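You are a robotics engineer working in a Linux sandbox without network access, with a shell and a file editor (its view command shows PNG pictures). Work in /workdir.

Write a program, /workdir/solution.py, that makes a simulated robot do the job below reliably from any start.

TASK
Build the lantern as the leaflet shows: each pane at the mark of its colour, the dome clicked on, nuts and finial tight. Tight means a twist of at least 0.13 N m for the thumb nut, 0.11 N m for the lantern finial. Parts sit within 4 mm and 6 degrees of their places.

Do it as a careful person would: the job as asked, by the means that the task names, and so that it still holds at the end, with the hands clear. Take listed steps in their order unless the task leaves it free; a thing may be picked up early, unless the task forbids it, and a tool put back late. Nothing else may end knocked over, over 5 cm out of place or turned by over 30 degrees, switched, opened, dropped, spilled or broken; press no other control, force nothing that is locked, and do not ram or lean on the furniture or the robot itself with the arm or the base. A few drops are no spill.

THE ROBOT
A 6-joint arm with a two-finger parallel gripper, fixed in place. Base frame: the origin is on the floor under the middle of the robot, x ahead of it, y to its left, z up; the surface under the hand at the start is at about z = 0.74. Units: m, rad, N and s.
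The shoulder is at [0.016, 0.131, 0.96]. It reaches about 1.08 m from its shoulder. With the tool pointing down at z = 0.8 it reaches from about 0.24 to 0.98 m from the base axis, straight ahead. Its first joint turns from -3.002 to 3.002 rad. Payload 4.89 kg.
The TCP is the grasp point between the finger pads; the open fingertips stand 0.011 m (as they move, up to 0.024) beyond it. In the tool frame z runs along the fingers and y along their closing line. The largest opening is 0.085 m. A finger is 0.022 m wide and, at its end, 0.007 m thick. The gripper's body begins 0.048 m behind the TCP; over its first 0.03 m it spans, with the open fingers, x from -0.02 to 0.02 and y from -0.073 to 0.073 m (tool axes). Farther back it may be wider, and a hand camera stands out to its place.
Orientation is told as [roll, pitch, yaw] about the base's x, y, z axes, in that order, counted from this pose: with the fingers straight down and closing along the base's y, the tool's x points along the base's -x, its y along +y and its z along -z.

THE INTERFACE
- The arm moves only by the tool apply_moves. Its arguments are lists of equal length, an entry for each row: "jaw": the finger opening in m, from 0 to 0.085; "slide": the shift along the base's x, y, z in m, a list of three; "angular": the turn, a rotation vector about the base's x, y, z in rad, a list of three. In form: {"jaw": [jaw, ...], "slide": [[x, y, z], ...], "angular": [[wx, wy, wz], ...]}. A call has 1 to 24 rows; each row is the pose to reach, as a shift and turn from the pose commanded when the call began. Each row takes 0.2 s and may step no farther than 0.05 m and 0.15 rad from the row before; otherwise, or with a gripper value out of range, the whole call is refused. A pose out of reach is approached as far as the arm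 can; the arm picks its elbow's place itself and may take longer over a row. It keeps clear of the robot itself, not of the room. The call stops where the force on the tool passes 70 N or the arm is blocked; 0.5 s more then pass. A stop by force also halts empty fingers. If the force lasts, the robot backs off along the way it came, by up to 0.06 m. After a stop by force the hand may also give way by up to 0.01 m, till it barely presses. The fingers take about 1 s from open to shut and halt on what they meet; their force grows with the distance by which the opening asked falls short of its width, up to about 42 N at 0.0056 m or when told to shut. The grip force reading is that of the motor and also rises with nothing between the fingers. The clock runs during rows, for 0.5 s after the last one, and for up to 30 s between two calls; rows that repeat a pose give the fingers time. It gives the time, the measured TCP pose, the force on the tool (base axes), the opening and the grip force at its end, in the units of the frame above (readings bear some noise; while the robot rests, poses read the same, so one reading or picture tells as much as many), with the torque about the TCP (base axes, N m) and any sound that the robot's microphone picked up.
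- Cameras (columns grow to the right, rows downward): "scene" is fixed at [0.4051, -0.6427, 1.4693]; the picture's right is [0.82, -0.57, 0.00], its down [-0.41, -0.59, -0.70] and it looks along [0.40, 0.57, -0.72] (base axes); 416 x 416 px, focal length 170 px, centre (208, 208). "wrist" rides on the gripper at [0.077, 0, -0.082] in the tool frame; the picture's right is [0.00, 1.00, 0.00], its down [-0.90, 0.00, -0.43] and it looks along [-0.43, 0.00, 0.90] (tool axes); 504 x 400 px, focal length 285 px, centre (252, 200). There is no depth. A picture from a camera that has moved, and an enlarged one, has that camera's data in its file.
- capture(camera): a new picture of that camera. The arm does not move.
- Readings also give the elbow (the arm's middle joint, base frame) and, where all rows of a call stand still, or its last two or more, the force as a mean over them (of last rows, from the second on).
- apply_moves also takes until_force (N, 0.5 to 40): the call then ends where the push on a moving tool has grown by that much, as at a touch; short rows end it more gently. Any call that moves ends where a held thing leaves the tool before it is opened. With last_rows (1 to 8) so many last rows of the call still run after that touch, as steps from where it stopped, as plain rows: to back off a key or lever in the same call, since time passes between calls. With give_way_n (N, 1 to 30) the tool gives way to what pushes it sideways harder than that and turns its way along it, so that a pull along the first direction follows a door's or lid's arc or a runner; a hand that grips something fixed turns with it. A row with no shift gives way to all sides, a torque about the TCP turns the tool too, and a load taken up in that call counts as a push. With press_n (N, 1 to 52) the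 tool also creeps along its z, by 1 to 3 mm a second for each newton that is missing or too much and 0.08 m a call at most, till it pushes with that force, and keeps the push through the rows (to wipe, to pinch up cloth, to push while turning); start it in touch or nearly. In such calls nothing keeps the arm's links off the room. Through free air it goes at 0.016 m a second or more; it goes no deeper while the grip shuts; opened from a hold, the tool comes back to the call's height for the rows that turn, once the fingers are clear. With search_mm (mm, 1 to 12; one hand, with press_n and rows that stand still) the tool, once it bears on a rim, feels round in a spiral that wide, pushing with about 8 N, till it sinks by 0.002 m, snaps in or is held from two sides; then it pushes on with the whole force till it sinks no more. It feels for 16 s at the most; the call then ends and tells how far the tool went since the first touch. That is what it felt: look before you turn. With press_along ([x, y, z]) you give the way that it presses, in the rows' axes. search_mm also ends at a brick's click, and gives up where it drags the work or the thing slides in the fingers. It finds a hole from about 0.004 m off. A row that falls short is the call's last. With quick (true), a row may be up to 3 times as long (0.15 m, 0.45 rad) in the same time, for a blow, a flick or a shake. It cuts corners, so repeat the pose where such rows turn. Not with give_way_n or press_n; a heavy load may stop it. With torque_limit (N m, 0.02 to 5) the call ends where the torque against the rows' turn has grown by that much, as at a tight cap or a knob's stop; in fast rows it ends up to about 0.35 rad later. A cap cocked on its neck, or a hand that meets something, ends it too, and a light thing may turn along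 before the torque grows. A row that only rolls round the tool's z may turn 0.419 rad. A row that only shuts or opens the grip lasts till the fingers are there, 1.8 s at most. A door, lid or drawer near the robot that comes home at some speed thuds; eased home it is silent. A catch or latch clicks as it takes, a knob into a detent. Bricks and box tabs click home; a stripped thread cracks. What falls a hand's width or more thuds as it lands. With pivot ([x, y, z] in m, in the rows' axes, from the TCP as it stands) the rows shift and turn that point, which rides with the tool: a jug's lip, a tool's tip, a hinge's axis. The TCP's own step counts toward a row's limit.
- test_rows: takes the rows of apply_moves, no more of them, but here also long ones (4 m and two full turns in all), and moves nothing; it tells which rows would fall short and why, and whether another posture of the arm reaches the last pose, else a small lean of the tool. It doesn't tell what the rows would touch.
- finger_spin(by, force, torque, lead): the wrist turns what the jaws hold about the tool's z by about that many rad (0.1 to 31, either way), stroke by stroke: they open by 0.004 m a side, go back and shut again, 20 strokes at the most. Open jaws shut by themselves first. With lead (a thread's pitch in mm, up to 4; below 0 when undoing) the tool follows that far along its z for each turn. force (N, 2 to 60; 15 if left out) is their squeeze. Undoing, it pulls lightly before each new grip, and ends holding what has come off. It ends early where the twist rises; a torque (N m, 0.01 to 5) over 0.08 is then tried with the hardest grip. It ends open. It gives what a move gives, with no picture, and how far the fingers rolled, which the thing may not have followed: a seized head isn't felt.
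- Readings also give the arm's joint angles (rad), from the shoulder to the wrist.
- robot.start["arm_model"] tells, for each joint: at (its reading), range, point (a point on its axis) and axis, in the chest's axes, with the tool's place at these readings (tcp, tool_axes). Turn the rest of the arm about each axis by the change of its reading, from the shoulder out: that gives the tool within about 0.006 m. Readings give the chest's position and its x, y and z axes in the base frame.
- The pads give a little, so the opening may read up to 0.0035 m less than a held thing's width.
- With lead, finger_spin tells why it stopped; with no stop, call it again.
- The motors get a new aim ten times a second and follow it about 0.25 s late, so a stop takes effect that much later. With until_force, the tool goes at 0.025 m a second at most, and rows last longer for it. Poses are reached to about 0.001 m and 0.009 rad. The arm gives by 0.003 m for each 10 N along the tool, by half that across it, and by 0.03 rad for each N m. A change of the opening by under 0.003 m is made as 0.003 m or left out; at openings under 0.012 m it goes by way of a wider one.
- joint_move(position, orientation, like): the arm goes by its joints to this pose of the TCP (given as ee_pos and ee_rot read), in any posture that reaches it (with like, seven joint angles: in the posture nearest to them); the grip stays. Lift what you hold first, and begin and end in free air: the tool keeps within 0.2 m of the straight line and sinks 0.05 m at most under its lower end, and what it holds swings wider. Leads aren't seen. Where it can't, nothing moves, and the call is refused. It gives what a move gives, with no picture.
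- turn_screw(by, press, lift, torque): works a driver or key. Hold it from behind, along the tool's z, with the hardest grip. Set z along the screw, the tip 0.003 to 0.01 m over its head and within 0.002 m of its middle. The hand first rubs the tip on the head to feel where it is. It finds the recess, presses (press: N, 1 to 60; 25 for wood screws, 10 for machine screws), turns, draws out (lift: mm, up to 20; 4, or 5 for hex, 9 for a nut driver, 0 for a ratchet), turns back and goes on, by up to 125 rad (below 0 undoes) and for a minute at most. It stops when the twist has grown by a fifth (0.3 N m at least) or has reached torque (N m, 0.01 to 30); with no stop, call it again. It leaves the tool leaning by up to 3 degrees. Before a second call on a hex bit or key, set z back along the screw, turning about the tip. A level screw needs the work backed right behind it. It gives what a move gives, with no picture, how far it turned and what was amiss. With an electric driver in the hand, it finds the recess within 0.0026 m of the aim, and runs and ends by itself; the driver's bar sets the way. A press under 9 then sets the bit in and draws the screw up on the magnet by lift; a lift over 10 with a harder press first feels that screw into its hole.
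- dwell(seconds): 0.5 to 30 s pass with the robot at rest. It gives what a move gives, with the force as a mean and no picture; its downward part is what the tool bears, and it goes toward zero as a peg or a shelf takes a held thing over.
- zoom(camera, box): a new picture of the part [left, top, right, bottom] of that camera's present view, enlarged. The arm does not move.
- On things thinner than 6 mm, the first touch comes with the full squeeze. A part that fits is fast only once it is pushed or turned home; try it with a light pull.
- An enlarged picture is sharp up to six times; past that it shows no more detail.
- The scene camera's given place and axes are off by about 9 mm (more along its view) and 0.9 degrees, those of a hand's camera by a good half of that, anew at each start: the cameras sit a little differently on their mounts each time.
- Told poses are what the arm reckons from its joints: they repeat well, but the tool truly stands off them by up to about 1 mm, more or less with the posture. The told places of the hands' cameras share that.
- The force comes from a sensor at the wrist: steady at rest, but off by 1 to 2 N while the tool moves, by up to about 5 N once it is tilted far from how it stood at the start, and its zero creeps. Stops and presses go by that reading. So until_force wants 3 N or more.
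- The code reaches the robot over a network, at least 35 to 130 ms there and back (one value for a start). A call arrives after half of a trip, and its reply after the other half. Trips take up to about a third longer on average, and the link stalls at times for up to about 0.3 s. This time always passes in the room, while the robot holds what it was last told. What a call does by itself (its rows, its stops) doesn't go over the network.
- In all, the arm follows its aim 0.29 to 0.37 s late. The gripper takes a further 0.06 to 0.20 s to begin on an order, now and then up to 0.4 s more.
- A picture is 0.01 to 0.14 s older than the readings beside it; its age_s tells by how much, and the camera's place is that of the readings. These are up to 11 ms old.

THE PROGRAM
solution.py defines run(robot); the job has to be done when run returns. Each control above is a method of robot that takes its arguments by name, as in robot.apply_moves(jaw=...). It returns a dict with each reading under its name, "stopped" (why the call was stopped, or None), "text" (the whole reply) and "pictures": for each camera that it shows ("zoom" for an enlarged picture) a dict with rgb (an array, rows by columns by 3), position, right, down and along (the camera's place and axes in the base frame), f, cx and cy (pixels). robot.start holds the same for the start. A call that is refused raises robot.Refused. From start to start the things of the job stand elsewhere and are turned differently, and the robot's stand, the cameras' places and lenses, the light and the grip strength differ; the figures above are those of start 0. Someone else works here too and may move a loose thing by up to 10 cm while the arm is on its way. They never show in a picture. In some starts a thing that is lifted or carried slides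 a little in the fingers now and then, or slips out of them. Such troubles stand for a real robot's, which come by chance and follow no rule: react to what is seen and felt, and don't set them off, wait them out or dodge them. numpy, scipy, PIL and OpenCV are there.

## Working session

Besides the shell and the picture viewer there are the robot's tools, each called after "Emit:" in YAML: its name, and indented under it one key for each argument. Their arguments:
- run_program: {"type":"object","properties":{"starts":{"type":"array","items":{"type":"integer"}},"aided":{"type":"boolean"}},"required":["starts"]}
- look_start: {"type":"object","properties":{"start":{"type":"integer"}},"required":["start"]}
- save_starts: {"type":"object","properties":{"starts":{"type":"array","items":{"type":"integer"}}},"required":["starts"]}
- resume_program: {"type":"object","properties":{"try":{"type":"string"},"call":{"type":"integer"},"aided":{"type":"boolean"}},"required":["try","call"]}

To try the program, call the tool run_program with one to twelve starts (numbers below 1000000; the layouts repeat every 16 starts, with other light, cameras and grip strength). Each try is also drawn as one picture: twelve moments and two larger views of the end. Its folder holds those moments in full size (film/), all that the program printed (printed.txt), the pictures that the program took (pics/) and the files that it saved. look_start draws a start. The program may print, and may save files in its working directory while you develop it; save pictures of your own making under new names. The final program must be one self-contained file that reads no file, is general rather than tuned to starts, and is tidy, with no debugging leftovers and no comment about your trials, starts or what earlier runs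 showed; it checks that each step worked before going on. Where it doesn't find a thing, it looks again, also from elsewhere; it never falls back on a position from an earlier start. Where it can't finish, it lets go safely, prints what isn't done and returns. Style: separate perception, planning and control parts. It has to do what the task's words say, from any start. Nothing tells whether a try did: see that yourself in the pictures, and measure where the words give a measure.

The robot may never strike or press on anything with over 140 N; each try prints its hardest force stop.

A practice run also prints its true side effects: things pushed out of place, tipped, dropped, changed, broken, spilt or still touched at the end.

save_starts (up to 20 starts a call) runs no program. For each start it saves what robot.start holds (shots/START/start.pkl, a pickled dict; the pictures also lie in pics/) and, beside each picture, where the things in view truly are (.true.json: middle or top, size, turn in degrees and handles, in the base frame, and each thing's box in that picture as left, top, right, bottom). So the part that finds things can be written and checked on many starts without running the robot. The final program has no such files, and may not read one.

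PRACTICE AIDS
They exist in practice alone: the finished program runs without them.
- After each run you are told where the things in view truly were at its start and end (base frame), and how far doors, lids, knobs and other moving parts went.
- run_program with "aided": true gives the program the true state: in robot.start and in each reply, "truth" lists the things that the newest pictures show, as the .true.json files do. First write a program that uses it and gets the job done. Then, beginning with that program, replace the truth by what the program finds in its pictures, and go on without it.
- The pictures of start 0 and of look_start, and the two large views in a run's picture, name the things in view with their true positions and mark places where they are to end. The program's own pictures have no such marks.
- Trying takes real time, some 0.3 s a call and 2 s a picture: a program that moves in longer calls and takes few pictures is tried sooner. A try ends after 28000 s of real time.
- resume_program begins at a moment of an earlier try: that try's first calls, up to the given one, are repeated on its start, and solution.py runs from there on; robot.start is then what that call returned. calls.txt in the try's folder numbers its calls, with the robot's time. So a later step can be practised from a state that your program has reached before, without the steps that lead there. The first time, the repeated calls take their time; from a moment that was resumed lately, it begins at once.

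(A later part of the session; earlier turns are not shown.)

```bash
cd /workdir && ls && wc -l src/* && cat build.sh && cat src/a_common.py src/a_models.py
```

```text
build.sh
dev
pics
runs
shots
solution.py
src
start0
   157 src/a_common.py
   205 src/a_models.py
   459 src/b_find.py
   420 src/b_view.py
    92 src/c_kin.py
   330 src/c_plan.py
   118 src/d_hand.py
   529 src/e_job.py
   152 src/f_steps.py
  2462 total
#!/bin/bash
# build.sh [final | extra.py]
cd /workdir; S=$(ls src/*.py | sort)
S="src/a_common.py src/a_models.py src/b_view.py src/b_find.py src/c_kin.py src/c_plan.py src/d_hand.py $(ls src/e_*.py src/f_*.py 2>/dev/null)"
if [ "$1" = final ]; then cat $S > solution.py; else cat $S dev/rec.py dev/trace.py $1 dev/tail.py > solution.py; fi
python3 -m pyflakes solution.py 2>/dev/null | grep -v imported; python3 -c "import ast;ast.parse(open('solution.py').read())"
"""Builds the lantern as its leaflet shows: candle holder, candle, eight panes,
crown, four nuts, dome, bead and finial.

Parts of this file: geometry and part models, perception, planning, control,
and the steps of the job. Poses are 4 x 4 matrices in the base frame; units are
m, rad and N.
"""
import re
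from dataclasses import dataclass, replace
from functools import cached_property, partial
from itertools import product

import cv2
import numpy as np
from scipy import ndimage
from scipy.optimize import linear_sum_assignment
from scipy.spatial import ConvexHull, cKDTree
from scipy.spatial.transform import Rotation

MM = 1e-3
DEG = np.pi / 180
UP = np.array([0.0, 0.0, 1.0])


class Trouble(Exception):
    """A step did not work."""


class Impasse(Exception):
    """A step did not work, and trying again would not help."""


# ======================================================================
# Geometry
# ======================================================================

def unit(v):
    return v / np.maximum(np.linalg.norm(v, axis=-1, keepdims=True), 1e-12)


def wrap(angle, period=2 * np.pi):
    return (angle + period / 2) % period - period / 2


def level(angle):
    """The level unit vector of that bearing."""
    return np.array([np.cos(angle), np.sin(angle), 0.0])


def bearing(v):
    return np.arctan2(v[1], v[0])


def rotation(vector):
    return Rotation.from_rotvec(vector).as_matrix()


def rotation_vector(matrix):
    return Rotation.from_matrix(matrix).as_rotvec()


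def rotation_between(a, b):
    """The shortest rotation vector that takes direction a to direction b."""
    axis = np.cross(a, b)
    return unit(axis) * np.arctan2(np.linalg.norm(axis), a @ b)


def pose(position=(0, 0, 0), axes=None):
    result = np.eye(4)
    result[:3, 3] = position
    if axes is not None:
        result[:3, :3] = axes
    return result


def standing(position, yaw=0.0):
    return pose(position, rotation(UP * yaw))


def shifted(p, shift):
    return pose(p[:3, 3] + shift, p[:3, :3])


def drawn_back(tool, distance):
    return shifted(tool, -distance * tool[:3, 2])


def inverse(p):
    return pose(-p[:3, :3].T @ p[:3, 3], p[:3, :3].T)


def transform(p, points):
    return np.asarray(points) @ p[:3, :3].T + p[:3, 3]


def lean_of(p):
    """The angle between a pose's z axis and the vertical."""
    return np.arccos(np.clip(p[2, 2], -1, 1))


def blend(a, b, share):
    turn = rotation_vector(b[:3, :3] @ a[:3, :3].T)
    return pose(a[:3, 3] + share * (b[:3, 3] - a[:3, 3]), rotation(share * turn) @ a[:3, :3])


def apart(a, b):
    """How far two poses differ, with a turn counted at 0.15 m from its axis."""
    turn = rotation_vector(b[:3, :3] @ a[:3, :3].T)
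    return max(np.linalg.norm(b[:3, 3] - a[:3, 3]), 0.15 * np.linalg.norm(turn))


def straight(a, b, step=0.02):
    """Poses on the straight way from a to b."""
    return [blend(a, b, share) for share in np.linspace(0, 1, 2 + int(apart(a, b) / step))]


FINGERS_DOWN = np.diag([-1.0, 1.0, -1.0])


def tool_axes(yaw, lean=0.0):
    """Fingers down at this yaw, then leant about their closing line so that
    they point ahead (away from the camera's side) by that angle."""
    return rotation(UP * yaw) @ rotation([0, -lean, 0]) @ FINGERS_DOWN


def circle(radius, z=0.0, centre=(0.0, 0.0), count=48, phase=0.0):
    a = phase + np.arange(count) * 2 * np.pi / count
    return np.stack([centre[0] + radius * np.cos(a), centre[1] + radius * np.sin(a),
                     np.full(count, z)], axis=1)


def box(xs, ys, zs):
    return np.array([[x, y, z] for x in xs for y in ys for z in zs], float)


def planes_of(solid):
    """The faces of a convex solid, as rows of outward normal and offset."""
    return thinned(ConvexHull(solid).equations, 1e-4)


def is_hidden(points, eye, solids_planes):
    """For each point, whether its line to the eye runs through one of these convex solids."""
    hidden = np.zeros(len(points), bool)
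    for planes in solids_planes:
        outside = points @ planes[:, :3].T + planes[:, 3] + 0.15 * MM
        rate = (eye - points) @ planes[:, :3].T
        crossing = -outside / np.where(abs(rate) < 1e-9, 1e-9, rate)
        enters = np.where(rate < -1e-9, crossing, 0).max(axis=1)
        leaves = np.where(rate > -1e-9, crossing, 1).min(axis=1)
        hidden |= enters < leaves
    return hidden


def thinned(points, spacing):
    return points[np.unique(np.round(points / spacing).astype(int), axis=0, return_index=True)[1]]


# ======================================================================
# Models of the parts and of the hand
# ======================================================================

@dataclass(eq=False)
class Shape:
    """A part as a union of convex solids, with its origin in the middle of its foot."""
    name: str
    finish: str
    solids: list
    creases: tuple = ()     # lines along which its surface folds
    windows: tuple = ()     # pairs of rims between which the background shows
    is_round: bool = True
    grip: tuple = None      # in mm: width, height of the pads' hold, how far the tips go past it
    tilts: tuple = (90 * DEG,)      # of its axis, when it lies on its side

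    @cached_property
    def vertices(self):
        return np.vstack(self.solids)

    @cached_property
    def height(self):
        return self.vertices[:, 2].max()

    @cached_property
    def radius(self):
        return np.linalg.norm(self.vertices[:, :2], axis=1).max()

    @cached_property
    def planes(self):
        return [planes_of(solid) for solid in self.solids]

    @cached_property
    def surface(self):
        """Points all over the part, some 4 mm apart."""
        points = []
        for solid in self.solids:
            for a, b, c in solid[ConvexHull(solid).simplices]:
                count = 2 + int(max(np.linalg.norm(b - a), np.linalg.norm(c - a)) / (3 * MM))
                u, v = np.mgrid[0:1:count * 1j, 0:1:count * 1j].reshape(2, -1, 1)
                points.append((a + u * (b - a) + v * (c - a))[(u + v <= 1.001)[:, 0]])
        return thinned(np.vstack(points), 4 * MM)


def turned(*pieces):
    """Solids of revolution, each from its (radius, height) pairs in mm."""
    return [np.vstack([circle(r * MM, z * MM) for r, z in piece]) for piece in pieces]


def rims(*circles, centre=(0, 0)):
    """Closed level circles from their (radius, height) in mm."""
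    return [circle(r * MM, z * MM, centre, 96)[np.r_[0:96, 0]] for r, z in circles]


def slab(length_x, length_y, foot, top):
    return box((-length_x / 2, length_x / 2), (-length_y / 2, length_y / 2), (foot, top)) * MM


def disc(radius, foot, top, centre=(0, 0), count=48, phase=0.0):
    return np.vstack([circle(radius * MM, z * MM, centre, count, phase) for z in (foot, top)])


# The cage: side k faces k * 45 degrees; a post stands between each two sides,
# and every other post has a stud.
SIDE_COLOURS = ("red", "green", "yellow", "blue") * 2
FLOOR_HEIGHT = 20 * MM
POST_HEIGHT, POST_WIDTH = 122 * MM, 23 * MM
STUD_HEIGHT = 135 * MM
SLOT_RADIUS = 74.2 * MM
MARKS = ((63.8 * MM, 5.7 * MM, 16 * MM), (83.8 * MM, 3.2 * MM, 18 * MM))  # radius, half sizes
POSTS = [81.5 * MM * level((22.5 + 45 * k) * DEG) for k in range(8)]
STUDS = POSTS[::2]
THREAD_PITCH_MM = 0.8

RACK_POCKETS = np.array([-108, -36, 36, 108]) * MM
RACK_FLOOR, RACK_HEIGHT, RACK_WALL = 8 * MM, 30 * MM, 19 * MM
CROWN_PLATE, COLLAR_RADIUS = 4 * MM, 47.5 * MM
SOCKET_DEPTH = 9 * MM
CUP_FLOOR = 50 * MM

CAGE = Shape("cage", "brass", [disc(95.8, 0, 20, count=8, phase=22.5 * DEG)]
             + [disc(10, 20, 122, post, 12) for post in POSTS], is_round=False)
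STUD = Shape("stud", "steel", turned([(2.5, 0), (2.5, 31.8), (1.55, 33)]), rims((1.55, 33)))
# The sides of the crown's plate mirror the table, so its top face alone is modelled.
CROWN = Shape("crown", "brass", [disc(78, 3.7, 4, count=96), disc(49, 4, 20, count=96)]
              + [disc(9 if k % 2 else 12, 3.7, 4, post, 32) for k, post in enumerate(POSTS)],
              rims((49, 20), (46, 20)) + [rims((3.4, 4), centre=stud)[0] for stud in STUDS],
              windows=[np.split(disc(46, 0, 20, count=96), 2)], is_round=False)
RACK = Shape("rack", "wood", [slab(56, 288, 0, 8), slab(19, 288, 8, 30)], is_round=False)
RACK_LOAD = slab(12, 290, 30, 112)      # the room that a rack's panes may take
PANE = Shape("pane", "glass", [slab(4, 52, 0, 100)], is_round=False, grip=(4, 90, 12))
PANE_END_FOR_END = pose(PANE.height * UP, rotation([np.pi, 0, 0]))
HOLDER = Shape("candle holder", "brass", turned(
    [(16.5, 0), (16.5, 11.5), (6, 18)], [(6, 18), (6, 40)], [(6, 40), (16, 46), (16, 68)]),
    rims((16.5, 11.5), (16, 68), (12.3, 68)), grip=(32, 59, 8))
CANDLE = Shape("candle", "wax", turned([(10.25, 0), (10.25, 54), (3, 58)]),
               rims((10.25, 54)), grip=(20.5, 44, 10))
NUT = Shape("thumb nut", "brass", turned([(10, 0), (10, 13), (9.2, 17), (4, 23)]),
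            rims((10, 13), (4, 23)), grip=(20, 9, 6))
BEAD = Shape("bead", "green", turned([(9, 0), (14, 7), (14, 17), (9, 24)]),
             rims((9, 0), (4.4, 0), (9, 24), (4.4, 24)), grip=(28, 12, 7), tilts=(90 * DEG, 56 * DEG))
FINIAL = Shape("finial", "brass", turned([(10, 0), (12, 3), (12, 13), (7, 21)], [(7, 21), (1, 36)]),
               rims((12, 13)), grip=(24, 9, 6), tilts=(90 * DEG, 115 * DEG))
DOME = Shape("dome", "brass", turned(
    [(54.5, 0), (54.5, 12)],
    [(53, 12), (56, 19), (58.7, 30), (56.8, 37), (50.6, 48), (36, 60), (19, 68)],
    [(19, 68), (11, 76)], [(11, 76), (11, 96)], [(2.5, 96), (2.5, 127.6), (1.55, 128.8)]),
    rims((11, 96)), grip=(22, 87, 8))


SMALL_PARTS = (HOLDER, CANDLE, NUT, BEAD, FINIAL)
KIT = [CROWN, DOME, RACK, RACK, HOLDER, CANDLE, BEAD, FINIAL] + [NUT] * 4
NOMINAL_TABLE_HEIGHT = 0.74


@dataclass(eq=False)
class Thing:
    """One part and where it is."""
    shape: Shape
    pose: np.ndarray
    colour: str = None
    seat: "Thing" = None    # what carries it: a rack or the cage

    @property
    def position(self):
        return self.pose[:3, 3]

    @property
    def middle(self):
        return transform(self.pose, self.shape.height / 2 * UP)

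    @property
    def vertices(self):
        return transform(self.pose, self.shape.vertices)

    @property
    def yaw(self):
        return bearing(self.pose[:3, 0])

    @property
    def upright(self):
        return lean_of(self.pose) < 20 * DEG

    @property
    def solids(self):
        return [transform(self.pose, solid) for solid in self.shape.solids]

    @property
    def root(self):
        """The thing on the table that carries this one, or this one itself."""
        return self.seat.root if self.seat else self

    def __str__(self):
        return f"{self.colour} {self.shape.name}" if self.colour else self.shape.name


def surround(thing, margin):
    """Points round a thing, that far from it."""
    return np.vstack([thing.vertices + shift for shift in circle(margin, count=4)])


def pocket_pose(rack, index):
    return rack.pose @ pose([0, RACK_POCKETS[index], RACK_FLOOR])


def slot_pose(cage, side):
    angle = side * 45 * DEG
    return cage.pose @ standing(SLOT_RADIUS * level(angle) + FLOOR_HEIGHT * UP, angle)


def stud_poses(cage):
    return [cage.pose @ pose(stud + (STUD_HEIGHT - STUD.height) * UP) for stud in STUDS]


def resting(shape, point, direction, tilt):
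    """The pose of a part that touches the table with its foot's middle above the point
    and its axis tilted in that direction."""
    axes = rotation(UP * direction) @ rotation([0, tilt, 0])
    return pose(point - (shape.vertices @ axes[2]).min() * UP, axes)


# The hand camera's nominal place in the tool frame; its axes are right, down, along.
CAMERA_MOUNT = pose([0.077, 0.0, -0.0808],
                    rotation([0, -25.49 * DEG, 0]) @ rotation(UP * 90 * DEG))
PAD_HALF_WIDTH = 11 * MM


def fingertip_depth(opening):
    """How far the fingertips stand beyond the TCP; they swing on links."""
    link = 57 * MM
    return 24 * MM - link + np.sqrt(link ** 2 - (opening / 2 - 6 * MM) ** 2)


def finger_solids(opening):
    """Pads, their backs and their links, in the tool frame."""
    y, tip = opening / 2 / MM, fingertip_depth(opening) / MM
    one_side = [
        box((-11, 11), (y, y + 7), (tip - 38, tip)),
        box((-8, 8), (y + 7, y + 14), (tip - 38, tip - 9)),
        np.vstack([box((-14, 14), (y, y + 20), [tip - 34]),
                   box((-20, 20), (0.3 * y, 62 + 0.26 * y), [-50]),
                   box((-14, 14), [56 + 0.4 * y], [-33 - 0.25 * y])])]
    return [solid * [MM, side * MM, MM] for solid in one_side for side in (-1, 1)]
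```

```bash
cd /workdir && cat src/c_kin.py src/c_plan.py
```

```text
# ======================================================================
# Planning
# ======================================================================

class Kinematics:
    """Where the arm's links lie for a pose of the tool, in its starting posture."""

    STRETCH_MARGIN = 4 * MM
    ROLL_MARGIN = 0.12

    def __init__(self, start):
        model = start["arm_model"]
        points = np.array(model["point"]) + start["chest position"]
        across, tool_z = np.array(model["axis"][1]), np.array(model["axis"][6])

        def span(v, without):
            return np.linalg.norm(v - (v @ without) * without)

        self.shoulder = points[0]
        self.upper_arm = span(points[3] - points[1], across)
        self.forearm = span(points[4] - points[3], across)
        self.side = (points[6] - points[0]) @ across
        self.wrist = span(points[6] - points[5], tool_z)
        self.tool = (np.array(model["tcp"]) + start["chest position"] - points[5]) @ tool_z
        self.roll_limit = model["range"][6][1] - self.ROLL_MARGIN

    def polar(self, point):
        offset = np.asarray(point)[:2] - self.shoulder[:2]
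        return np.linalg.norm(offset), bearing(offset)

    def at_polar(self, radius, angle, z):
        return self.shoulder * [1, 1, 0] + radius * level(angle) + z * UP

    def heading(self, point):
        """The bearing of the arm's plane when the wrist is above this point."""
        radius, angle = self.polar(point)
        return angle - np.arcsin(min(self.side / radius, 1.0))

    def links(self, tool):
        """Returns the stretch from shoulder to wrist, the roll of the last joint,
        and the elbow and three wrist joints as points."""
        along = tool[:3, 2]
        hand_root = tool[:3, 3] - self.tool * along
        across = level(self.heading(hand_root) + np.pi / 2)
        outward = unit(np.cross(along, across))
        bend = hand_root - self.wrist * outward
        forearm_end = bend - self.side * across
        line = forearm_end - self.shoulder
        stretch = np.linalg.norm(line)
        part = (stretch ** 2 + self.upper_arm ** 2 - self.forearm ** 2) / (2 * stretch)
        rise = np.sqrt(max(self.upper_arm ** 2 - part ** 2, 0.0))
        elbow = self.shoulder + (part * line + rise * np.cross(line, across)) / stretch
        roll = np.arctan2(-outward @ tool[:3, 1], -outward @ tool[:3, 0])
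        return stretch, roll, np.array([elbow, forearm_end, bend, hand_root])

    def spare_reach(self, tool):
        return self.upper_arm + self.forearm - self.STRETCH_MARGIN - self.links(tool)[0]

    def reaches(self, tool):
        stretch, roll, joints = self.links(tool)
        meets_stand = any(self.polar(joint)[0] < 0.19 and joint[2] < self.shoulder[2] + 0.1 for joint in joints[1:])
        return (0.16 < stretch <= self.upper_arm + self.forearm - self.STRETCH_MARGIN
                and abs(roll) < self.roll_limit and self.polar(tool[:3, 3])[0] > 0.22 and not meets_stand)

    def is_near(self, point):
        """Whether the fingers reach from straight above what stands at this point."""
        return self.spare_reach(pose(point + 0.15 * UP, FINGERS_DOWN)) > 0

    def drawn_in(self, tool, spare=0.0):
        """The pose, brought towards the arm's base as far as its reach demands."""
        inward = -level(self.polar(tool[:3, 3])[1])
        for _ in range(8):
            lack = spare - self.spare_reach(tool)
            if lack <= 0:
                break
            tool = shifted(tool, inward * (lack + 0.2 * MM))
        return tool

    def between(self, a, b, count):
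        """Poses from a to b, round the arm's base, turning as the last joint allows."""
        def coordinates(p):
            swing = rotation_between(-UP, p[:3, 2])
            yaw = bearing(-(rotation(-swing) @ p[:3, 0]))
            return np.r_[self.polar(p[:3, 3]), p[2, 3], wrap(yaw - self.heading(p[:3, 3])), swing]

        poses = []
        for c in np.linspace(coordinates(a), coordinates(b), count):
            point = self.at_polar(*c[:3])
            poses.append(pose(point, rotation(c[4:]) @ tool_axes(self.heading(point) + c[3])))
        return poses


def spheres(start, end, radius):
    """A row of overlapping spheres between two points, all given in mm."""
    count = 1 + int(np.ceil(np.linalg.norm(np.subtract(end, start)) / (1.3 * radius)))
    return np.c_[np.linspace(start, end, count), np.full(count, radius)] * MM


class Body:
    """The hand and what it holds, as spheres in the tool frame."""

    def __init__(self, opening, load=None):
        y, tip = opening / 2 / MM, fingertip_depth(opening) / MM
        knuckle = (44 + 0.4 * y, -33 - 0.25 * y)
        finger = np.vstack(
            [spheres((x, y + 3.5, tip - 4), (x, y + 3.5, tip - 38), 4) for x in (-7, 0, 7)]
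            + [spheres((x, y + 8, tip - 15), (x, y + 8, tip - 36), 6) for x in (-3, 3)]
            + [spheres((x, y + 12, tip - 44), (x, *knuckle), 11) for x in (-4, 4)]
            + [spheres((x, y + 8, tip - 50), (x, 12, -58), 9) for x in (-11, 11)]
            + [spheres((0, *knuckle), (0, 30, -85), 16)])
        self.spheres = np.vstack([
            finger, finger * [1, -1, 1, 1],
            spheres((0, -20, -74), (0, 20, -74), 26), spheres((0, 0, -110), (0, 0, -230), 44),
            spheres((83, -4, -94), (83, 4, -94), 24), spheres((45, 0, -115), (70, 0, -112), 15)])
        self.load = np.zeros((0, 3)) if load is None else load


TIGHT = 1.5 * MM    # the least clearance for fingers that work close to a part


class Obstacles:
    """What stands on and around the table, as a cloud of points."""

    FAR = 0.04

    def __init__(self, kinematics, scene, ignore=()):
        self.kinematics, self.height = kinematics, scene.height
        self.tree = cKDTree(np.vstack([scene.surroundings, np.zeros(3)] + [
            transform(thing.pose, thing.shape.surface) for thing in scene.things
            if thing not in ignore and thing is not scene.held]))

    def distance(self, points, radii=0.0):
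        reach = self.FAR + np.max(radii)
        return np.min(self.tree.query(points, distance_upper_bound=reach)[0] - radii, initial=self.FAR)

    def clearance(self, tool, body):
        """The smallest gap, up to FAR, between any obstacle and the arm, hand or load."""
        joints = self.kinematics.links(tool)[2]
        arm = np.vstack([np.linspace(joints[0], joints[1], 7), joints[2:]])
        centres, radii = transform(tool, body.spheres[:, :3]), body.spheres[:, 3]
        above_table = centres[:, 2] - radii - self.height
        fingertips = body.spheres[:, 2] > -20 * MM
        if above_table[fingertips].min() < 0.5 * MM:
            return 0.0
        small = radii < 12 * MM
        return min(self.distance(arm, 0.062), above_table[~fingertips].min(),
                   self.distance(centres[small], radii[small]), self.distance(centres[~small], radii[~small]),
                   self.distance(transform(tool, body.load)))

    def least(self, poses, body, enough=0.0):
        """The smallest clearance along poses; zero if one is out of reach or not clear enough."""
        if not all(self.kinematics.reaches(p) for p in poses):
            return 0.0
        gap = self.FAR
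        for p in poses:
            gap = min(gap, self.clearance(p, body))
            if gap <= enough:
                return 0.0
        return gap

    def hides(self, eye, points):
        """Whether something stands between the eye and any of these points."""
        return any(self.distance(np.linspace(eye, p + 0.012 * unit(eye - p), 60)) < 5 * MM for p in points)


def route(obstacles, start, goal, body):
    """A clear way from start to goal: up, round the arm's base, and down. If the hand has no
    room to turn on that way, it is drawn in first."""
    def way_out(end, z, inward):
        raised = end if z is None else kinematics.drawn_in(shifted(end, (z - end[2, 3]) * UP), 5 * MM)
        drawn_in = shifted(raised, -inward * level(kinematics.polar(raised[:3, 3])[1]))
        return straight(end, raised)[1:] + straight(raised, drawn_in)[1:]

    kinematics = obstacles.kinematics
    margin = min(0.02, 0.7 * min(obstacles.clearance(start, body), obstacles.clearance(goal, body)))
    count = 2 * len(straight(start, goal))
    heights = np.arange(max(start[2, 3], goal[2, 3]), obstacles.height + 0.56, 0.03)
    for inward, z in product((0.0, 0.06, 0.14), [None, *heights]):
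        out, back = way_out(start, z, inward), way_out(goal, z, inward)[::-1]
        across = [kinematics.drawn_in(p, MM) for p in kinematics.between(out[-1], back[0], count)[1:-1]]
        if (obstacles.least(across[2:-2:2], body, 0.015 if count > 8 else margin)
                and obstacles.least(out + across[:2] + across[-2:] + back, body, margin)):
            return out + across + back + [goal]
    raise Trouble("there is no clear way")


def aimed(point, distance, yaw, lean, ray):
    """The tool pose that shows the point along this ray of the camera."""
    axes = tool_axes(yaw, lean)
    eye = point - distance * unit(axes @ CAMERA_MOUNT[:3, :3] @ [*ray, 1])
    return pose(eye - axes @ CAMERA_MOUNT[:3, 3], axes)


def survey_poses(kinematics, outline, height):
    """Three sweeps over the table; between them they show all of it that is in reach."""
    for radius, above, lean, angles in ((0.42, 0.40, -0.15, range(-80, 160, 30)),
                                        (0.74, 0.36, -0.10, range(140, -100, -20)),
                                        (0.80, 0.36, 0.35, range(-70, 150, 20))):
        for angle in np.array(angles) * DEG:
            point = kinematics.at_polar(radius, angle, height + above)
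            if cv2.pointPolygonTest(outline, point[:2].tolist(), True) > 0.06:
                yield kinematics.drawn_in(pose(point, tool_axes(angle, lean)), 5 * MM)


def calibration_poses(kinematics, point):
    """Views of the cage from all sides, in the picture's middle and near its borders."""
    for yaw, lean, distance, *ray in ((0, -0.1, 0.48, 0, -0.25), (0, 0.15, 0.33, 0, -0.3),
                                      (0.5, -0.1, 0.37, 0.42, -0.25), (1.5, -0.1, 0.33, 0, -0.3),
                                      (2.6, -0.2, 0.34, 0, -0.25), (0, -0.1, 0.37, -0.42, -0.25),
                                      (-1.5, -0.1, 0.33, 0, -0.3), (-2.6, -0.2, 0.34, 0, -0.25)):
        yield kinematics.drawn_in(aimed(point, distance, kinematics.heading(point) + yaw, lean, ray), 0.01)


def free_spots(kinematics, scene, near):
    """Roomy bare places on the table in easy reach, the nearest first."""
    floor = scene.floor
    taken = floor.footprint([s for thing in scene.things if thing is not scene.held for s in thing.solids])
    room = floor.distance_to(~(floor.bare & floor.top) | taken)
    spots = np.array([kinematics.at_polar(radius, angle, scene.height)
                      for radius in np.arange(0.40, 0.76, 0.05) for angle in np.arange(-80, 140, 5) * DEG])
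    space = floor.at(room, spots)
    cost = np.linalg.norm(spots - near, axis=1) - 6 * np.minimum(space, 0.11)
    return [spots[k] for k in np.argsort(cost) if space[k] > 0.05]


def slide_inward(kinematics, scene, thing, longest, suffices):
    """The shortest clear slide of a thing towards the arm that suffices, or None."""
    others = Obstacles(kinematics, scene, scene.family(thing))
    surface = transform(thing.pose, thing.shape.surface)
    inward = kinematics.polar(thing.position)[1] + np.pi
    for distance in np.arange(4 * MM, longest, 2 * MM):
        for turn in np.array([0, 15, -15, 30, -30, 45, -45]) * DEG:
            shift = distance * level(inward + turn)
            if suffices(shift) and others.distance(surface + shift) > 5 * MM:
                return shift
    return None


def cage_slide(kinematics, scene):
    """The slide of the cage that lets the fingers work on all of it from above; None if it
    needs none or has no room."""
    def spare_reach(shift):
        return min(kinematics.spare_reach(pose(point + shift, FINGERS_DOWN)) for point in work)

    cage = scene.cage
    work = [transform(slot_pose(cage, side), 0.22 * UP) for side in range(len(SIDE_COLOURS))]
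    work += [transform(cage.pose, point) for point in [stud + 0.19 * UP for stud in STUDS] + [0.31 * UP]]
    if spare_reach(0) > 2 * MM:
        return None
    return slide_inward(kinematics, scene, cage, 0.15, lambda shift: spare_reach(shift) > 7 * MM)


def rack_slide(kinematics, scene, pane):
    """A slide of its rack that brings a pane nearer and leaves the rack about in its place, or None."""
    def gain(shift):
        return kinematics.polar(pane.position)[0] - kinematics.polar(pane.position + shift)[0]

    for wanted in (0.039, 0.032, 0.024, 0.015):
        shift = slide_inward(kinematics, scene, pane.seat, 0.043, lambda shift: gain(shift) > wanted)
        if shift is not None:
            return shift
    return None


SQUARE_ON = 80 * DEG    # fingers that lean more than this to a part's axis cannot stand it up


@dataclass
class Grasp:
    """A way to hold a part."""
    tool: np.ndarray        # the tool's pose in the part's frame
    width: float
    lean: float             # between the fingers and the part's axis
    approach: float         # the length of the last, straight stretch
    final: bool             # whether the part can be assembled with it
    play: float = 0.018     # how much wider than the part the fingers open

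    @property
    def opening(self):
        return self.width + self.play


def droop_of(thing):
    """How far a lying part's axis points below the level."""
    return max(0.0, lean_of(thing.pose) - 90 * DEG)


def grasp_of(thing, yaw, lean, lower=0.0):
    """The grasp from this side of the part, with the fingertips clear of its foot and of the table."""
    width, height, past = np.array(thing.shape.grip) * MM - [0, lower, 0]
    by_edges = thing.shape is PANE and abs(np.cos(yaw)) > 0.5
    if by_edges:
        width, past = 52 * MM, MM if abs(lean) > SQUARE_ON else past
    play = 0.007 if by_edges else 0.018
    tool = drawn_back(pose(height * UP, tool_axes(yaw, lean)), fingertip_depth(width) - past)
    outside = (width + play) / 2 + 7 * MM
    corners = box((-PAD_HALF_WIDTH, PAD_HALF_WIDTH), (-outside, outside), [fingertip_depth(width)])
    tool = shifted(tool, UP * max(0.0, 1.5 * MM - transform(tool, corners)[:, 2].min()))
    above_table = transform(thing.pose @ tool, corners)[:, 2].min() - thing.vertices[:, 2].min()
    tool = shifted(tool, thing.pose[2, :3] * max(0.0, 0.8 * MM - above_table))
    approach = thing.shape.height - height - lower + past + 0.022
    return Grasp(tool, width, abs(lean), approach, lean == 0 and not by_edges, play)


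def collar_grasp(angle, flip):
    """The crown is too wide for the fingers; they pinch its collar."""
    tips = pose(COLLAR_RADIUS * level(angle) + (CROWN_PLATE + 2 * MM) * UP, tool_axes(angle + np.pi / 2 + flip))
    return Grasp(drawn_back(tips, fingertip_depth(5 * MM)), 5 * MM, 0.0, 0.06, True)


def grasps_of(thing, heading):
    """All grasps of a part, in groups from the most to the least welcome."""
    if thing.shape is CROWN:
        grasps = [collar_grasp(at * DEG, flip) for at in np.arange(0, 360, 22.5) for flip in (0, np.pi)]
        return [sorted(grasps, key=lambda grasp: abs(wrap(bearing(-(thing.pose @ grasp.tool)[:3, 0]) - heading)))]
    if not thing.upright and thing.shape is not PANE:
        return [[grasp_of(thing, yaw + aside * DEG, np.cos(yaw) * (lean * DEG + droop_of(thing)))
                 for yaw in (0, np.pi) for lean in leans for aside in asides]
                for asides in ((0,), (13, -13)) for leans in ((45,), (60, 30), (90, 105, 120, 135))]
    turns = np.array([0, 180, 90, -90] if thing.shape is PANE else range(-165, 181, 15)) * DEG
    turns = sorted(turns, key=lambda turn: abs(wrap(thing.yaw + turn - heading)))
    if not thing.upright:       # a pane is least apt to swing when held near its middle
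        return [[grasp_of(thing, turn, sign * lean * DEG, lower) for sign in (1, -1) for turn in turns]
                for leans in ((75, 65, 55, 45, 30, 15), (90,)) for lower in (0.03, 0.0) for lean in leans]
    straight_down = [grasp_of(thing, turn, 0.0) for turn in turns]
    return [[grasp for grasp in straight_down if grasp.final]] + [
        [grasp_of(thing, turn, sign * lean * DEG) for sign in (1, -1) for turn in turns]
        for lean in (15, 30, 40, 50, 60)]


def best_of(candidates, clearance, ample=0.012):
    """The first candidate with ample clearance, else the one with the most; None if none is clear."""
    best, most = None, 0.0
    for candidate in candidates:
        gap = clearance(candidate)
        if gap >= ample:
            return candidate
        if gap > most:
            best, most = candidate, gap
    return best


def lift_of(thing):
    """How far a part must rise straight up before it is free."""
    return RACK_HEIGHT - RACK_FLOOR + 0.012 if thing.seat else 0.015


def choose_grasp(obstacles, thing, can_set_down):
    """The most welcome grasp that is in reach and clear of everything, or None."""
    def clearance(grasp):
        tool = thing.pose @ grasp.tool
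        way_in = straight(drawn_back(tool, grasp.approach), tool)
        gap = obstacles.least(way_in, Body(grasp.opening), TIGHT)
        gap = gap and min(gap, obstacles.least([shifted(tool, lift_of(thing) * UP)], Body(grasp.width)))
        return gap if gap and (grasp.final or can_set_down(grasp)) else 0.0

    for group in grasps_of(thing, obstacles.kinematics.heading(thing.position)):
        grasp = best_of(group, clearance)
        if grasp:
            return grasp
    return None


def pinches_of(thing, shift):
    """Grasps to slide a thing by: a rack's wall from above, or one of the cage's leading posts,
    low down and from outside."""
    def pinch(point, width, yaw, lean):
        tips = pose(point, tool_axes(yaw, lean * DEG))
        return Grasp(drawn_back(tips, fingertip_depth(width) - 8 * MM), width, abs(lean) * DEG, 0.05, False)

    if thing.shape is RACK:
        return [pinch([0, side * y, RACK_HEIGHT - 6 * MM], RACK_WALL, yaw, sign * lean) for lean in range(0, 60, 10)
                for y in (0, 0.05, 0.1, 0.132) for side, sign, yaw in product((1, -1), (1, -1), (90 * DEG, -90 * DEG))]
    leading = sorted(POSTS, key=lambda post: -(thing.pose[:3, :3] @ post) @ shift)[:4]
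    return [pinch(post + 0.05 * UP, POST_WIDTH, bearing(-post), lean) for post in leading for lean in (45, 55, 35)]


def choose_pinch(kinematics, scene, thing, shift):
    def clearance(grasp):
        tool, body = thing.pose @ grasp.tool, Body(grasp.opening)
        way_in = straight(drawn_back(tool, grasp.approach), tool)
        return min(everything.least(way_in, body, TIGHT), others.least([shifted(p, shift) for p in way_in], body))

    everything, others = Obstacles(kinematics, scene), Obstacles(kinematics, scene, scene.family(thing))
    return best_of(pinches_of(thing, shift), clearance, 5 * MM)


def spun(at, count=24):
    return [at @ standing((0, 0, 0), k * 2 * np.pi / count) for k in range(count)]


def can_stand_up(thing, grasp):
    return grasp.lean - droop_of(thing) < SQUARE_ON


def ways_to_rest(obstacles, thing, grasp, spot):
    """Groups of poses in which a part may be let go on a spot: on its foot, at worst a little
    aslant, or else on its side and turned so that the next grasp can stand it up."""
    if can_stand_up(thing, grasp):
        return [[resting(thing.shape, spot, yaw * DEG, tilt) for yaw in range(0, 360, 15)]
                for tilt in np.unique(droop_of(thing) * np.array([0, 0.5, 1]))]
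    tilt = min(thing.shape.tilts, key=lambda tilt: abs(tilt - lean_of(thing.pose)))
    inward = obstacles.kinematics.heading(spot) + np.pi
    lying = [Thing(thing.shape, resting(thing.shape, spot, inward + turn, tilt)) for turn in (0.5, -0.5, 1.0, -1.0)]
    return [[way for laid in lying if choose_grasp(obstacles, laid, partial(can_stand_up, laid))
             for way in spun(laid.pose, 2)]]


def choose_placing(obstacles, targets, hold, opening, rise):
    """Of these poses for a held part, the one that the hand can best bring it to from rise above it."""
    def clearance(target):
        tool = target @ inverse(hold)
        return obstacles.least([tool, shifted(tool, rise * UP), drawn_back(tool, 0.03)], body, TIGHT)

    def awkwardness(target):
        tool = target @ inverse(hold)
        return abs(wrap(bearing(tool[:3, 1]) - np.pi / 2 - obstacles.kinematics.heading(tool[:3, 3])))

    body = Body(opening)
    return best_of(sorted(targets, key=awkwardness), clearance)
```

```bash
cd /workdir && cat src/d_hand.py src/f_steps.py
```

```text
# ======================================================================
# Control
# ======================================================================

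class Hand:
    """Moves the tool, works the fingers and takes pictures with the hand camera."""

    ROWS_PER_CALL = 24
    GIVE = 0.4 * MM     # of the arm, for each newton along the fingers

    def __init__(self, robot, camera):
        self.robot, self.camera = robot, camera
        self.jaw = min(robot.start["width"], 0.085)
        self.bias = np.zeros(3)     # between the tool's told place and its camera's
        self.catch = None           # the last sound of the dome's catch: "snap" shut or "pop" open
        self.read(robot.start)

    def listen(self, reply):
        self.heard = reply["text"].partition("heard:")[2].partition("\n")[0]
        self.catch = [self.catch, *re.findall("snap|pop", self.heard)][-1]
        return reply

    def read(self, reply):
        self.reply, self.width = self.listen(reply), max(reply["width"], 0.0)
        axes = Rotation.from_euler("xyz", reply["ee_rot"]).as_matrix() @ FINGERS_DOWN
        self.pose = pose(reply["ee_pos"] + self.bias, axes)
        return reply

    def call(self, rows, **options):
        """Runs through these poses in one call; returns why it stopped early, or None."""
        reply = self.robot.apply_moves(
            jaw=[float(self.jaw)] * len(rows),
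            slide=[(p[:3, 3] - self.pose[:3, 3]).tolist() for p in rows],
            angular=[rotation_vector(p[:3, :3] @ self.pose[:3, :3].T).tolist() for p in rows],
            **options)
        stopped = self.read(reply)["stopped"]
        if stopped and "left the tool" in stopped:
            raise Trouble("a part slipped out of the fingers")
        return stopped

    def run(self, rows, **options):
        for first in range(0, len(rows), self.ROWS_PER_CALL):
            stopped = self.call(rows[first:first + self.ROWS_PER_CALL], **options)
            if stopped:
                return stopped
        return None

    def follow(self, path, step=0.04):
        """Moves through free air along a path, starting and ending gently."""
        path = [self.pose] + path
        lengths = [max(np.linalg.norm(b[:3, 3] - a[:3, 3]) / step,
                       np.linalg.norm(rotation_vector(b[:3, :3] @ a[:3, :3].T)) / 0.13, 1e-6)
                   for a, b in zip(path, path[1:])]
        marks = np.r_[0, np.cumsum(lengths)]
        paces = np.r_[0.4, np.ones(int(marks[-1])), 0.5, 0.2]
        rows = []
        for at in np.cumsum(paces) / paces.sum() * marks[-1]:
            k = min(np.searchsorted(marks, at), len(lengths)) - 1
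            rows.append(blend(path[k], path[k + 1], (at - marks[k]) / lengths[k]))
        stopped = self.run(rows + [path[-1]])
        if stopped or np.linalg.norm(self.pose[:3, 3] - path[-1][:3, 3]) > 8 * MM:
            raise Trouble(f"the arm stopped short ({stopped})")

    def go(self, goal, step=0.04):
        self.follow([goal], step)

    def settle(self, goal):
        """Goes to a pose close by as exactly as the arm can."""
        self.go(goal, 0.015)
        if np.linalg.norm(self.pose[:3, 3] - goal[:3, 3]) > 0.45 * MM:
            self.call([goal] * 2)

    def feel(self, goal, force=4.0, step=1.5 * MM):
        """Creeps straight to goal; returns whether a touch ended the move."""
        return self.run(straight(self.pose, goal, step)[1:] + [goal], until_force=force) is not None

    def press(self, force, **options):
        """Pushes along the fingers, then eases off."""
        self.call([self.pose] * 10, press_n=force, **options)
        for _ in range(4):
            push = -np.dot(self.reply["ft_force"], self.pose[:3, 2])
            if push > 4:
                self.call([drawn_back(self.pose, push * self.GIVE)] * 3)

    def spin(self, way, torque):
        """Screws what the fingers hold on (way 1) or off (way -1), for a minute at most. Returns how
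        far the fingers rolled and whether the twist reached that torque."""
        reply = self.read(self.robot.finger_spin(by=31 * way, force=15, torque=torque, lead=way * THREAD_PITCH_MM))
        self.jaw = self.width
        if "crack" in self.heard:
            raise Impasse("a thread cracked")
        return abs(reply["fingers rolled"]), "rose to the torque" in (reply["stopped"] or "")

    def set_jaw(self, opening):
        if abs(opening - self.jaw) > MM:
            self.jaw = opening
            self.call([self.pose] * 2)

    def look(self, points=None):
        """A view by the hand camera, enlarged on these points if any are given."""
        if points is None:
            name, reply = "wrist", self.robot.capture(camera="wrist")
        else:
            name, reply = "zoom", self.robot.zoom(camera="wrist", box=self.box_around(points))
        view = View(self.listen(reply)["pictures"][name], self.camera, self.width)
        self.bias += 0.3 * (view.tool[:3, 3] - self.pose[:3, 3])
        self.pose = view.tool
        return view

    def box_around(self, points):
        lens = View(self.robot.start["pictures"]["wrist"], self.camera)
        pixels = lens.project(points, self.pose @ CAMERA_MOUNT @ self.camera.correction)
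        low, high = np.clip([pixels.min(axis=0) - 8, pixels.max(axis=0) + 8], 0, lens.size)
        size = lens.size * np.clip(max((high - low) / lens.size), 0.2, 1.0)
        corner = np.clip((low + high - size) / 2, 0, lens.size - size)
        return [int(v) for v in np.r_[corner, corner + size]]


# ======================================================================
# The job
# ======================================================================

NUT_TORQUE, FINIAL_TORQUE = 0.2, 0.17
PANE_ORDER = ((3, 2, 1, 0), (7, 6, 5, 4))      # the sides of the leaflet's two steps
THREAD_ENTRY = 4.3 * MM     # how far a nut slips over the tip of its stud before it is turned


def next_part(worker, shape, colour=None):
    """The part of this kind that is in the hand, or else the nearest loose one."""
    scene = worker.scene
    for looked in (False, True):
        loose = [t for t in scene.all(shape) if t.colour == colour and t.root is not scene.cage]
        if loose:
            return min(loose, key=lambda t: (t is not scene.held, worker.kinematics.polar(t.position)[0]))
        if not looked:
            worker.rise()
            worker.take_stock(worker.survey())
    raise Trouble(f"no {shape.name} is to be seen")


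def on_axis(seat, height):
    return seat.pose @ pose(height * UP)


def bring_cage_near(worker):
    for _ in range(3):
        shift = cage_slide(worker.kinematics, worker.scene)
        if shift is None:
            return
        worker.slide(worker.scene.cage, shift)
    raise Trouble("the cage does not slide into reach")


def fit_holder(worker):
    cage, holder = worker.scene.cage, next_part(worker, HOLDER)
    worker.fetch(holder)
    worker.place(cage, spun(on_axis(cage, FLOOR_HEIGHT)), SOCKET_DEPTH)
    worker.let_go(cage)
    worker.confirm(holder, on_axis(cage, FLOOR_HEIGHT))


def fit_candle(worker):
    cage, candle = worker.scene.cage, next_part(worker, CANDLE)
    worker.fetch(candle)
    worker.place(cage, spun(on_axis(cage, FLOOR_HEIGHT + CUP_FLOOR)), HOLDER.height - CUP_FLOOR)
    worker.let_go(cage)
    worker.confirm(candle, on_axis(cage, FLOOR_HEIGHT + CUP_FLOOR))


def fit_pane(worker, sides):
    """Fits a pane on the first of these sides that lacks one. Panes that are out of easy reach go
    last, the nearest first: they are taken anew from a pocket that another one has left."""
    def rank(side):
        point = panes[side].position
        return panes[side] is not scene.held, 0 if kinematics.is_near(point) else kinematics.polar(point)[0]

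    scene, cage, kinematics = worker.scene, worker.scene.cage, worker.kinematics
    panes = {side: next_part(worker, PANE, SIDE_COLOURS[side]) for side in sides
             if scene.is_vacant(cage, slot_pose(cage, side))}
    side = min(panes, key=rank)
    worker.fetch(panes[side])
    worker.place(cage, spun(slot_pose(cage, side), 2), POST_HEIGHT - FLOOR_HEIGHT, 0.012)
    worker.let_go(cage)
    worker.confirm(panes[side], slot_pose(cage, side))


def fit_crown_on(worker):
    cage, crown = worker.scene.cage, next_part(worker, CROWN)
    worker.fetch(crown)
    worker.place(cage, spun(on_axis(cage, POST_HEIGHT), 4), STUD_HEIGHT - POST_HEIGHT)
    worker.let_go(cage)
    worker.confirm(crown, on_axis(cage, POST_HEIGHT))


def screw_on(worker, shape, stud, seat_height, torque):
    part = next_part(worker, shape)
    worker.fetch(part)
    worker.place(stud, spun(on_axis(stud, STUD.height - THREAD_ENTRY)), THREAD_ENTRY + MM, 2.7 * MM)
    worker.tighten(stud, torque)
    worker.let_go(stud)
    worker.confirm(part, on_axis(stud, seat_height))


def fit_nut(worker, index):
    scene = worker.scene
    stud = [thing for thing in scene.on(scene.cage) if thing.shape is STUD][index]
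    screw_on(worker, NUT, stud, STUD.height - (STUD_HEIGHT - POST_HEIGHT - CROWN_PLATE), NUT_TORQUE)


def fit_dome(worker):
    scene = worker.scene
    crown, dome = scene.all(CROWN)[0], next_part(worker, DOME)
    worker.fetch(dome)
    worker.place(crown, spun(on_axis(crown, CROWN_PLATE)), CROWN.height - CROWN_PLATE, 6 * MM)
    if not worker.click_dome() and not worker.is_held_back(0.02):
        raise Trouble("the dome does not click on")
    worker.let_go(crown)
    worker.confirm(dome, on_axis(crown, CROWN_PLATE))
    scene.things.append(Thing(STUD, on_axis(dome, DOME.height - STUD.height), seat=dome))


def fit_bead(worker):
    scene = worker.scene
    rod, bead = scene.on(scene.all(DOME)[0])[0], next_part(worker, BEAD)
    worker.fetch(bead)
    worker.place(rod, spun(rod.pose), STUD.height)
    worker.let_go(rod)
    worker.confirm(bead, rod.pose)


def fit_finial(worker):
    scene = worker.scene
    screw_on(worker, FINIAL, scene.on(scene.all(DOME)[0])[0], BEAD.height, FINIAL_TORQUE)


STEPS = ([("cage", bring_cage_near), ("candle holder", fit_holder), ("candle", fit_candle)]
         + [(f"pane {k + 1}", partial(fit_pane, sides=PANE_ORDER[k // 4])) for k in range(len(SIDE_COLOURS))]
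         + [("crown", fit_crown_on)]
         + [(f"thumb nut {index + 1}", partial(fit_nut, index=index)) for index in range(len(STUDS))]
         + [("dome", fit_dome), ("bead", fit_bead), ("finial", fit_finial)])


def persist(worker, step, tries=5):
    """Does a step; after a mishap it clears up and tries again."""
    for attempt in range(1, tries + 1):
        try:
            if attempt > 1:
                worker.recover()
            return step(worker)
        except (Trouble, worker.robot.Refused):
            if attempt == tries:
                raise


def build(worker, steps):
    """Does the steps, taking each off the list once it is done."""
    while steps:
        persist(worker, steps[0][1])
        steps.pop(0)
    worker.rise(0.42)


def run(robot):
    worker, steps = Worker(robot), list(STEPS)
    try:
        persist(worker, Worker.get_bearings, 3)
        build(worker, steps)
    except Exception as error:
        print(f"Stopped: {error}. Not done: {', '.join(name for name, _ in steps) or 'lifting the hand clear'}.")
        worker.retire()
```

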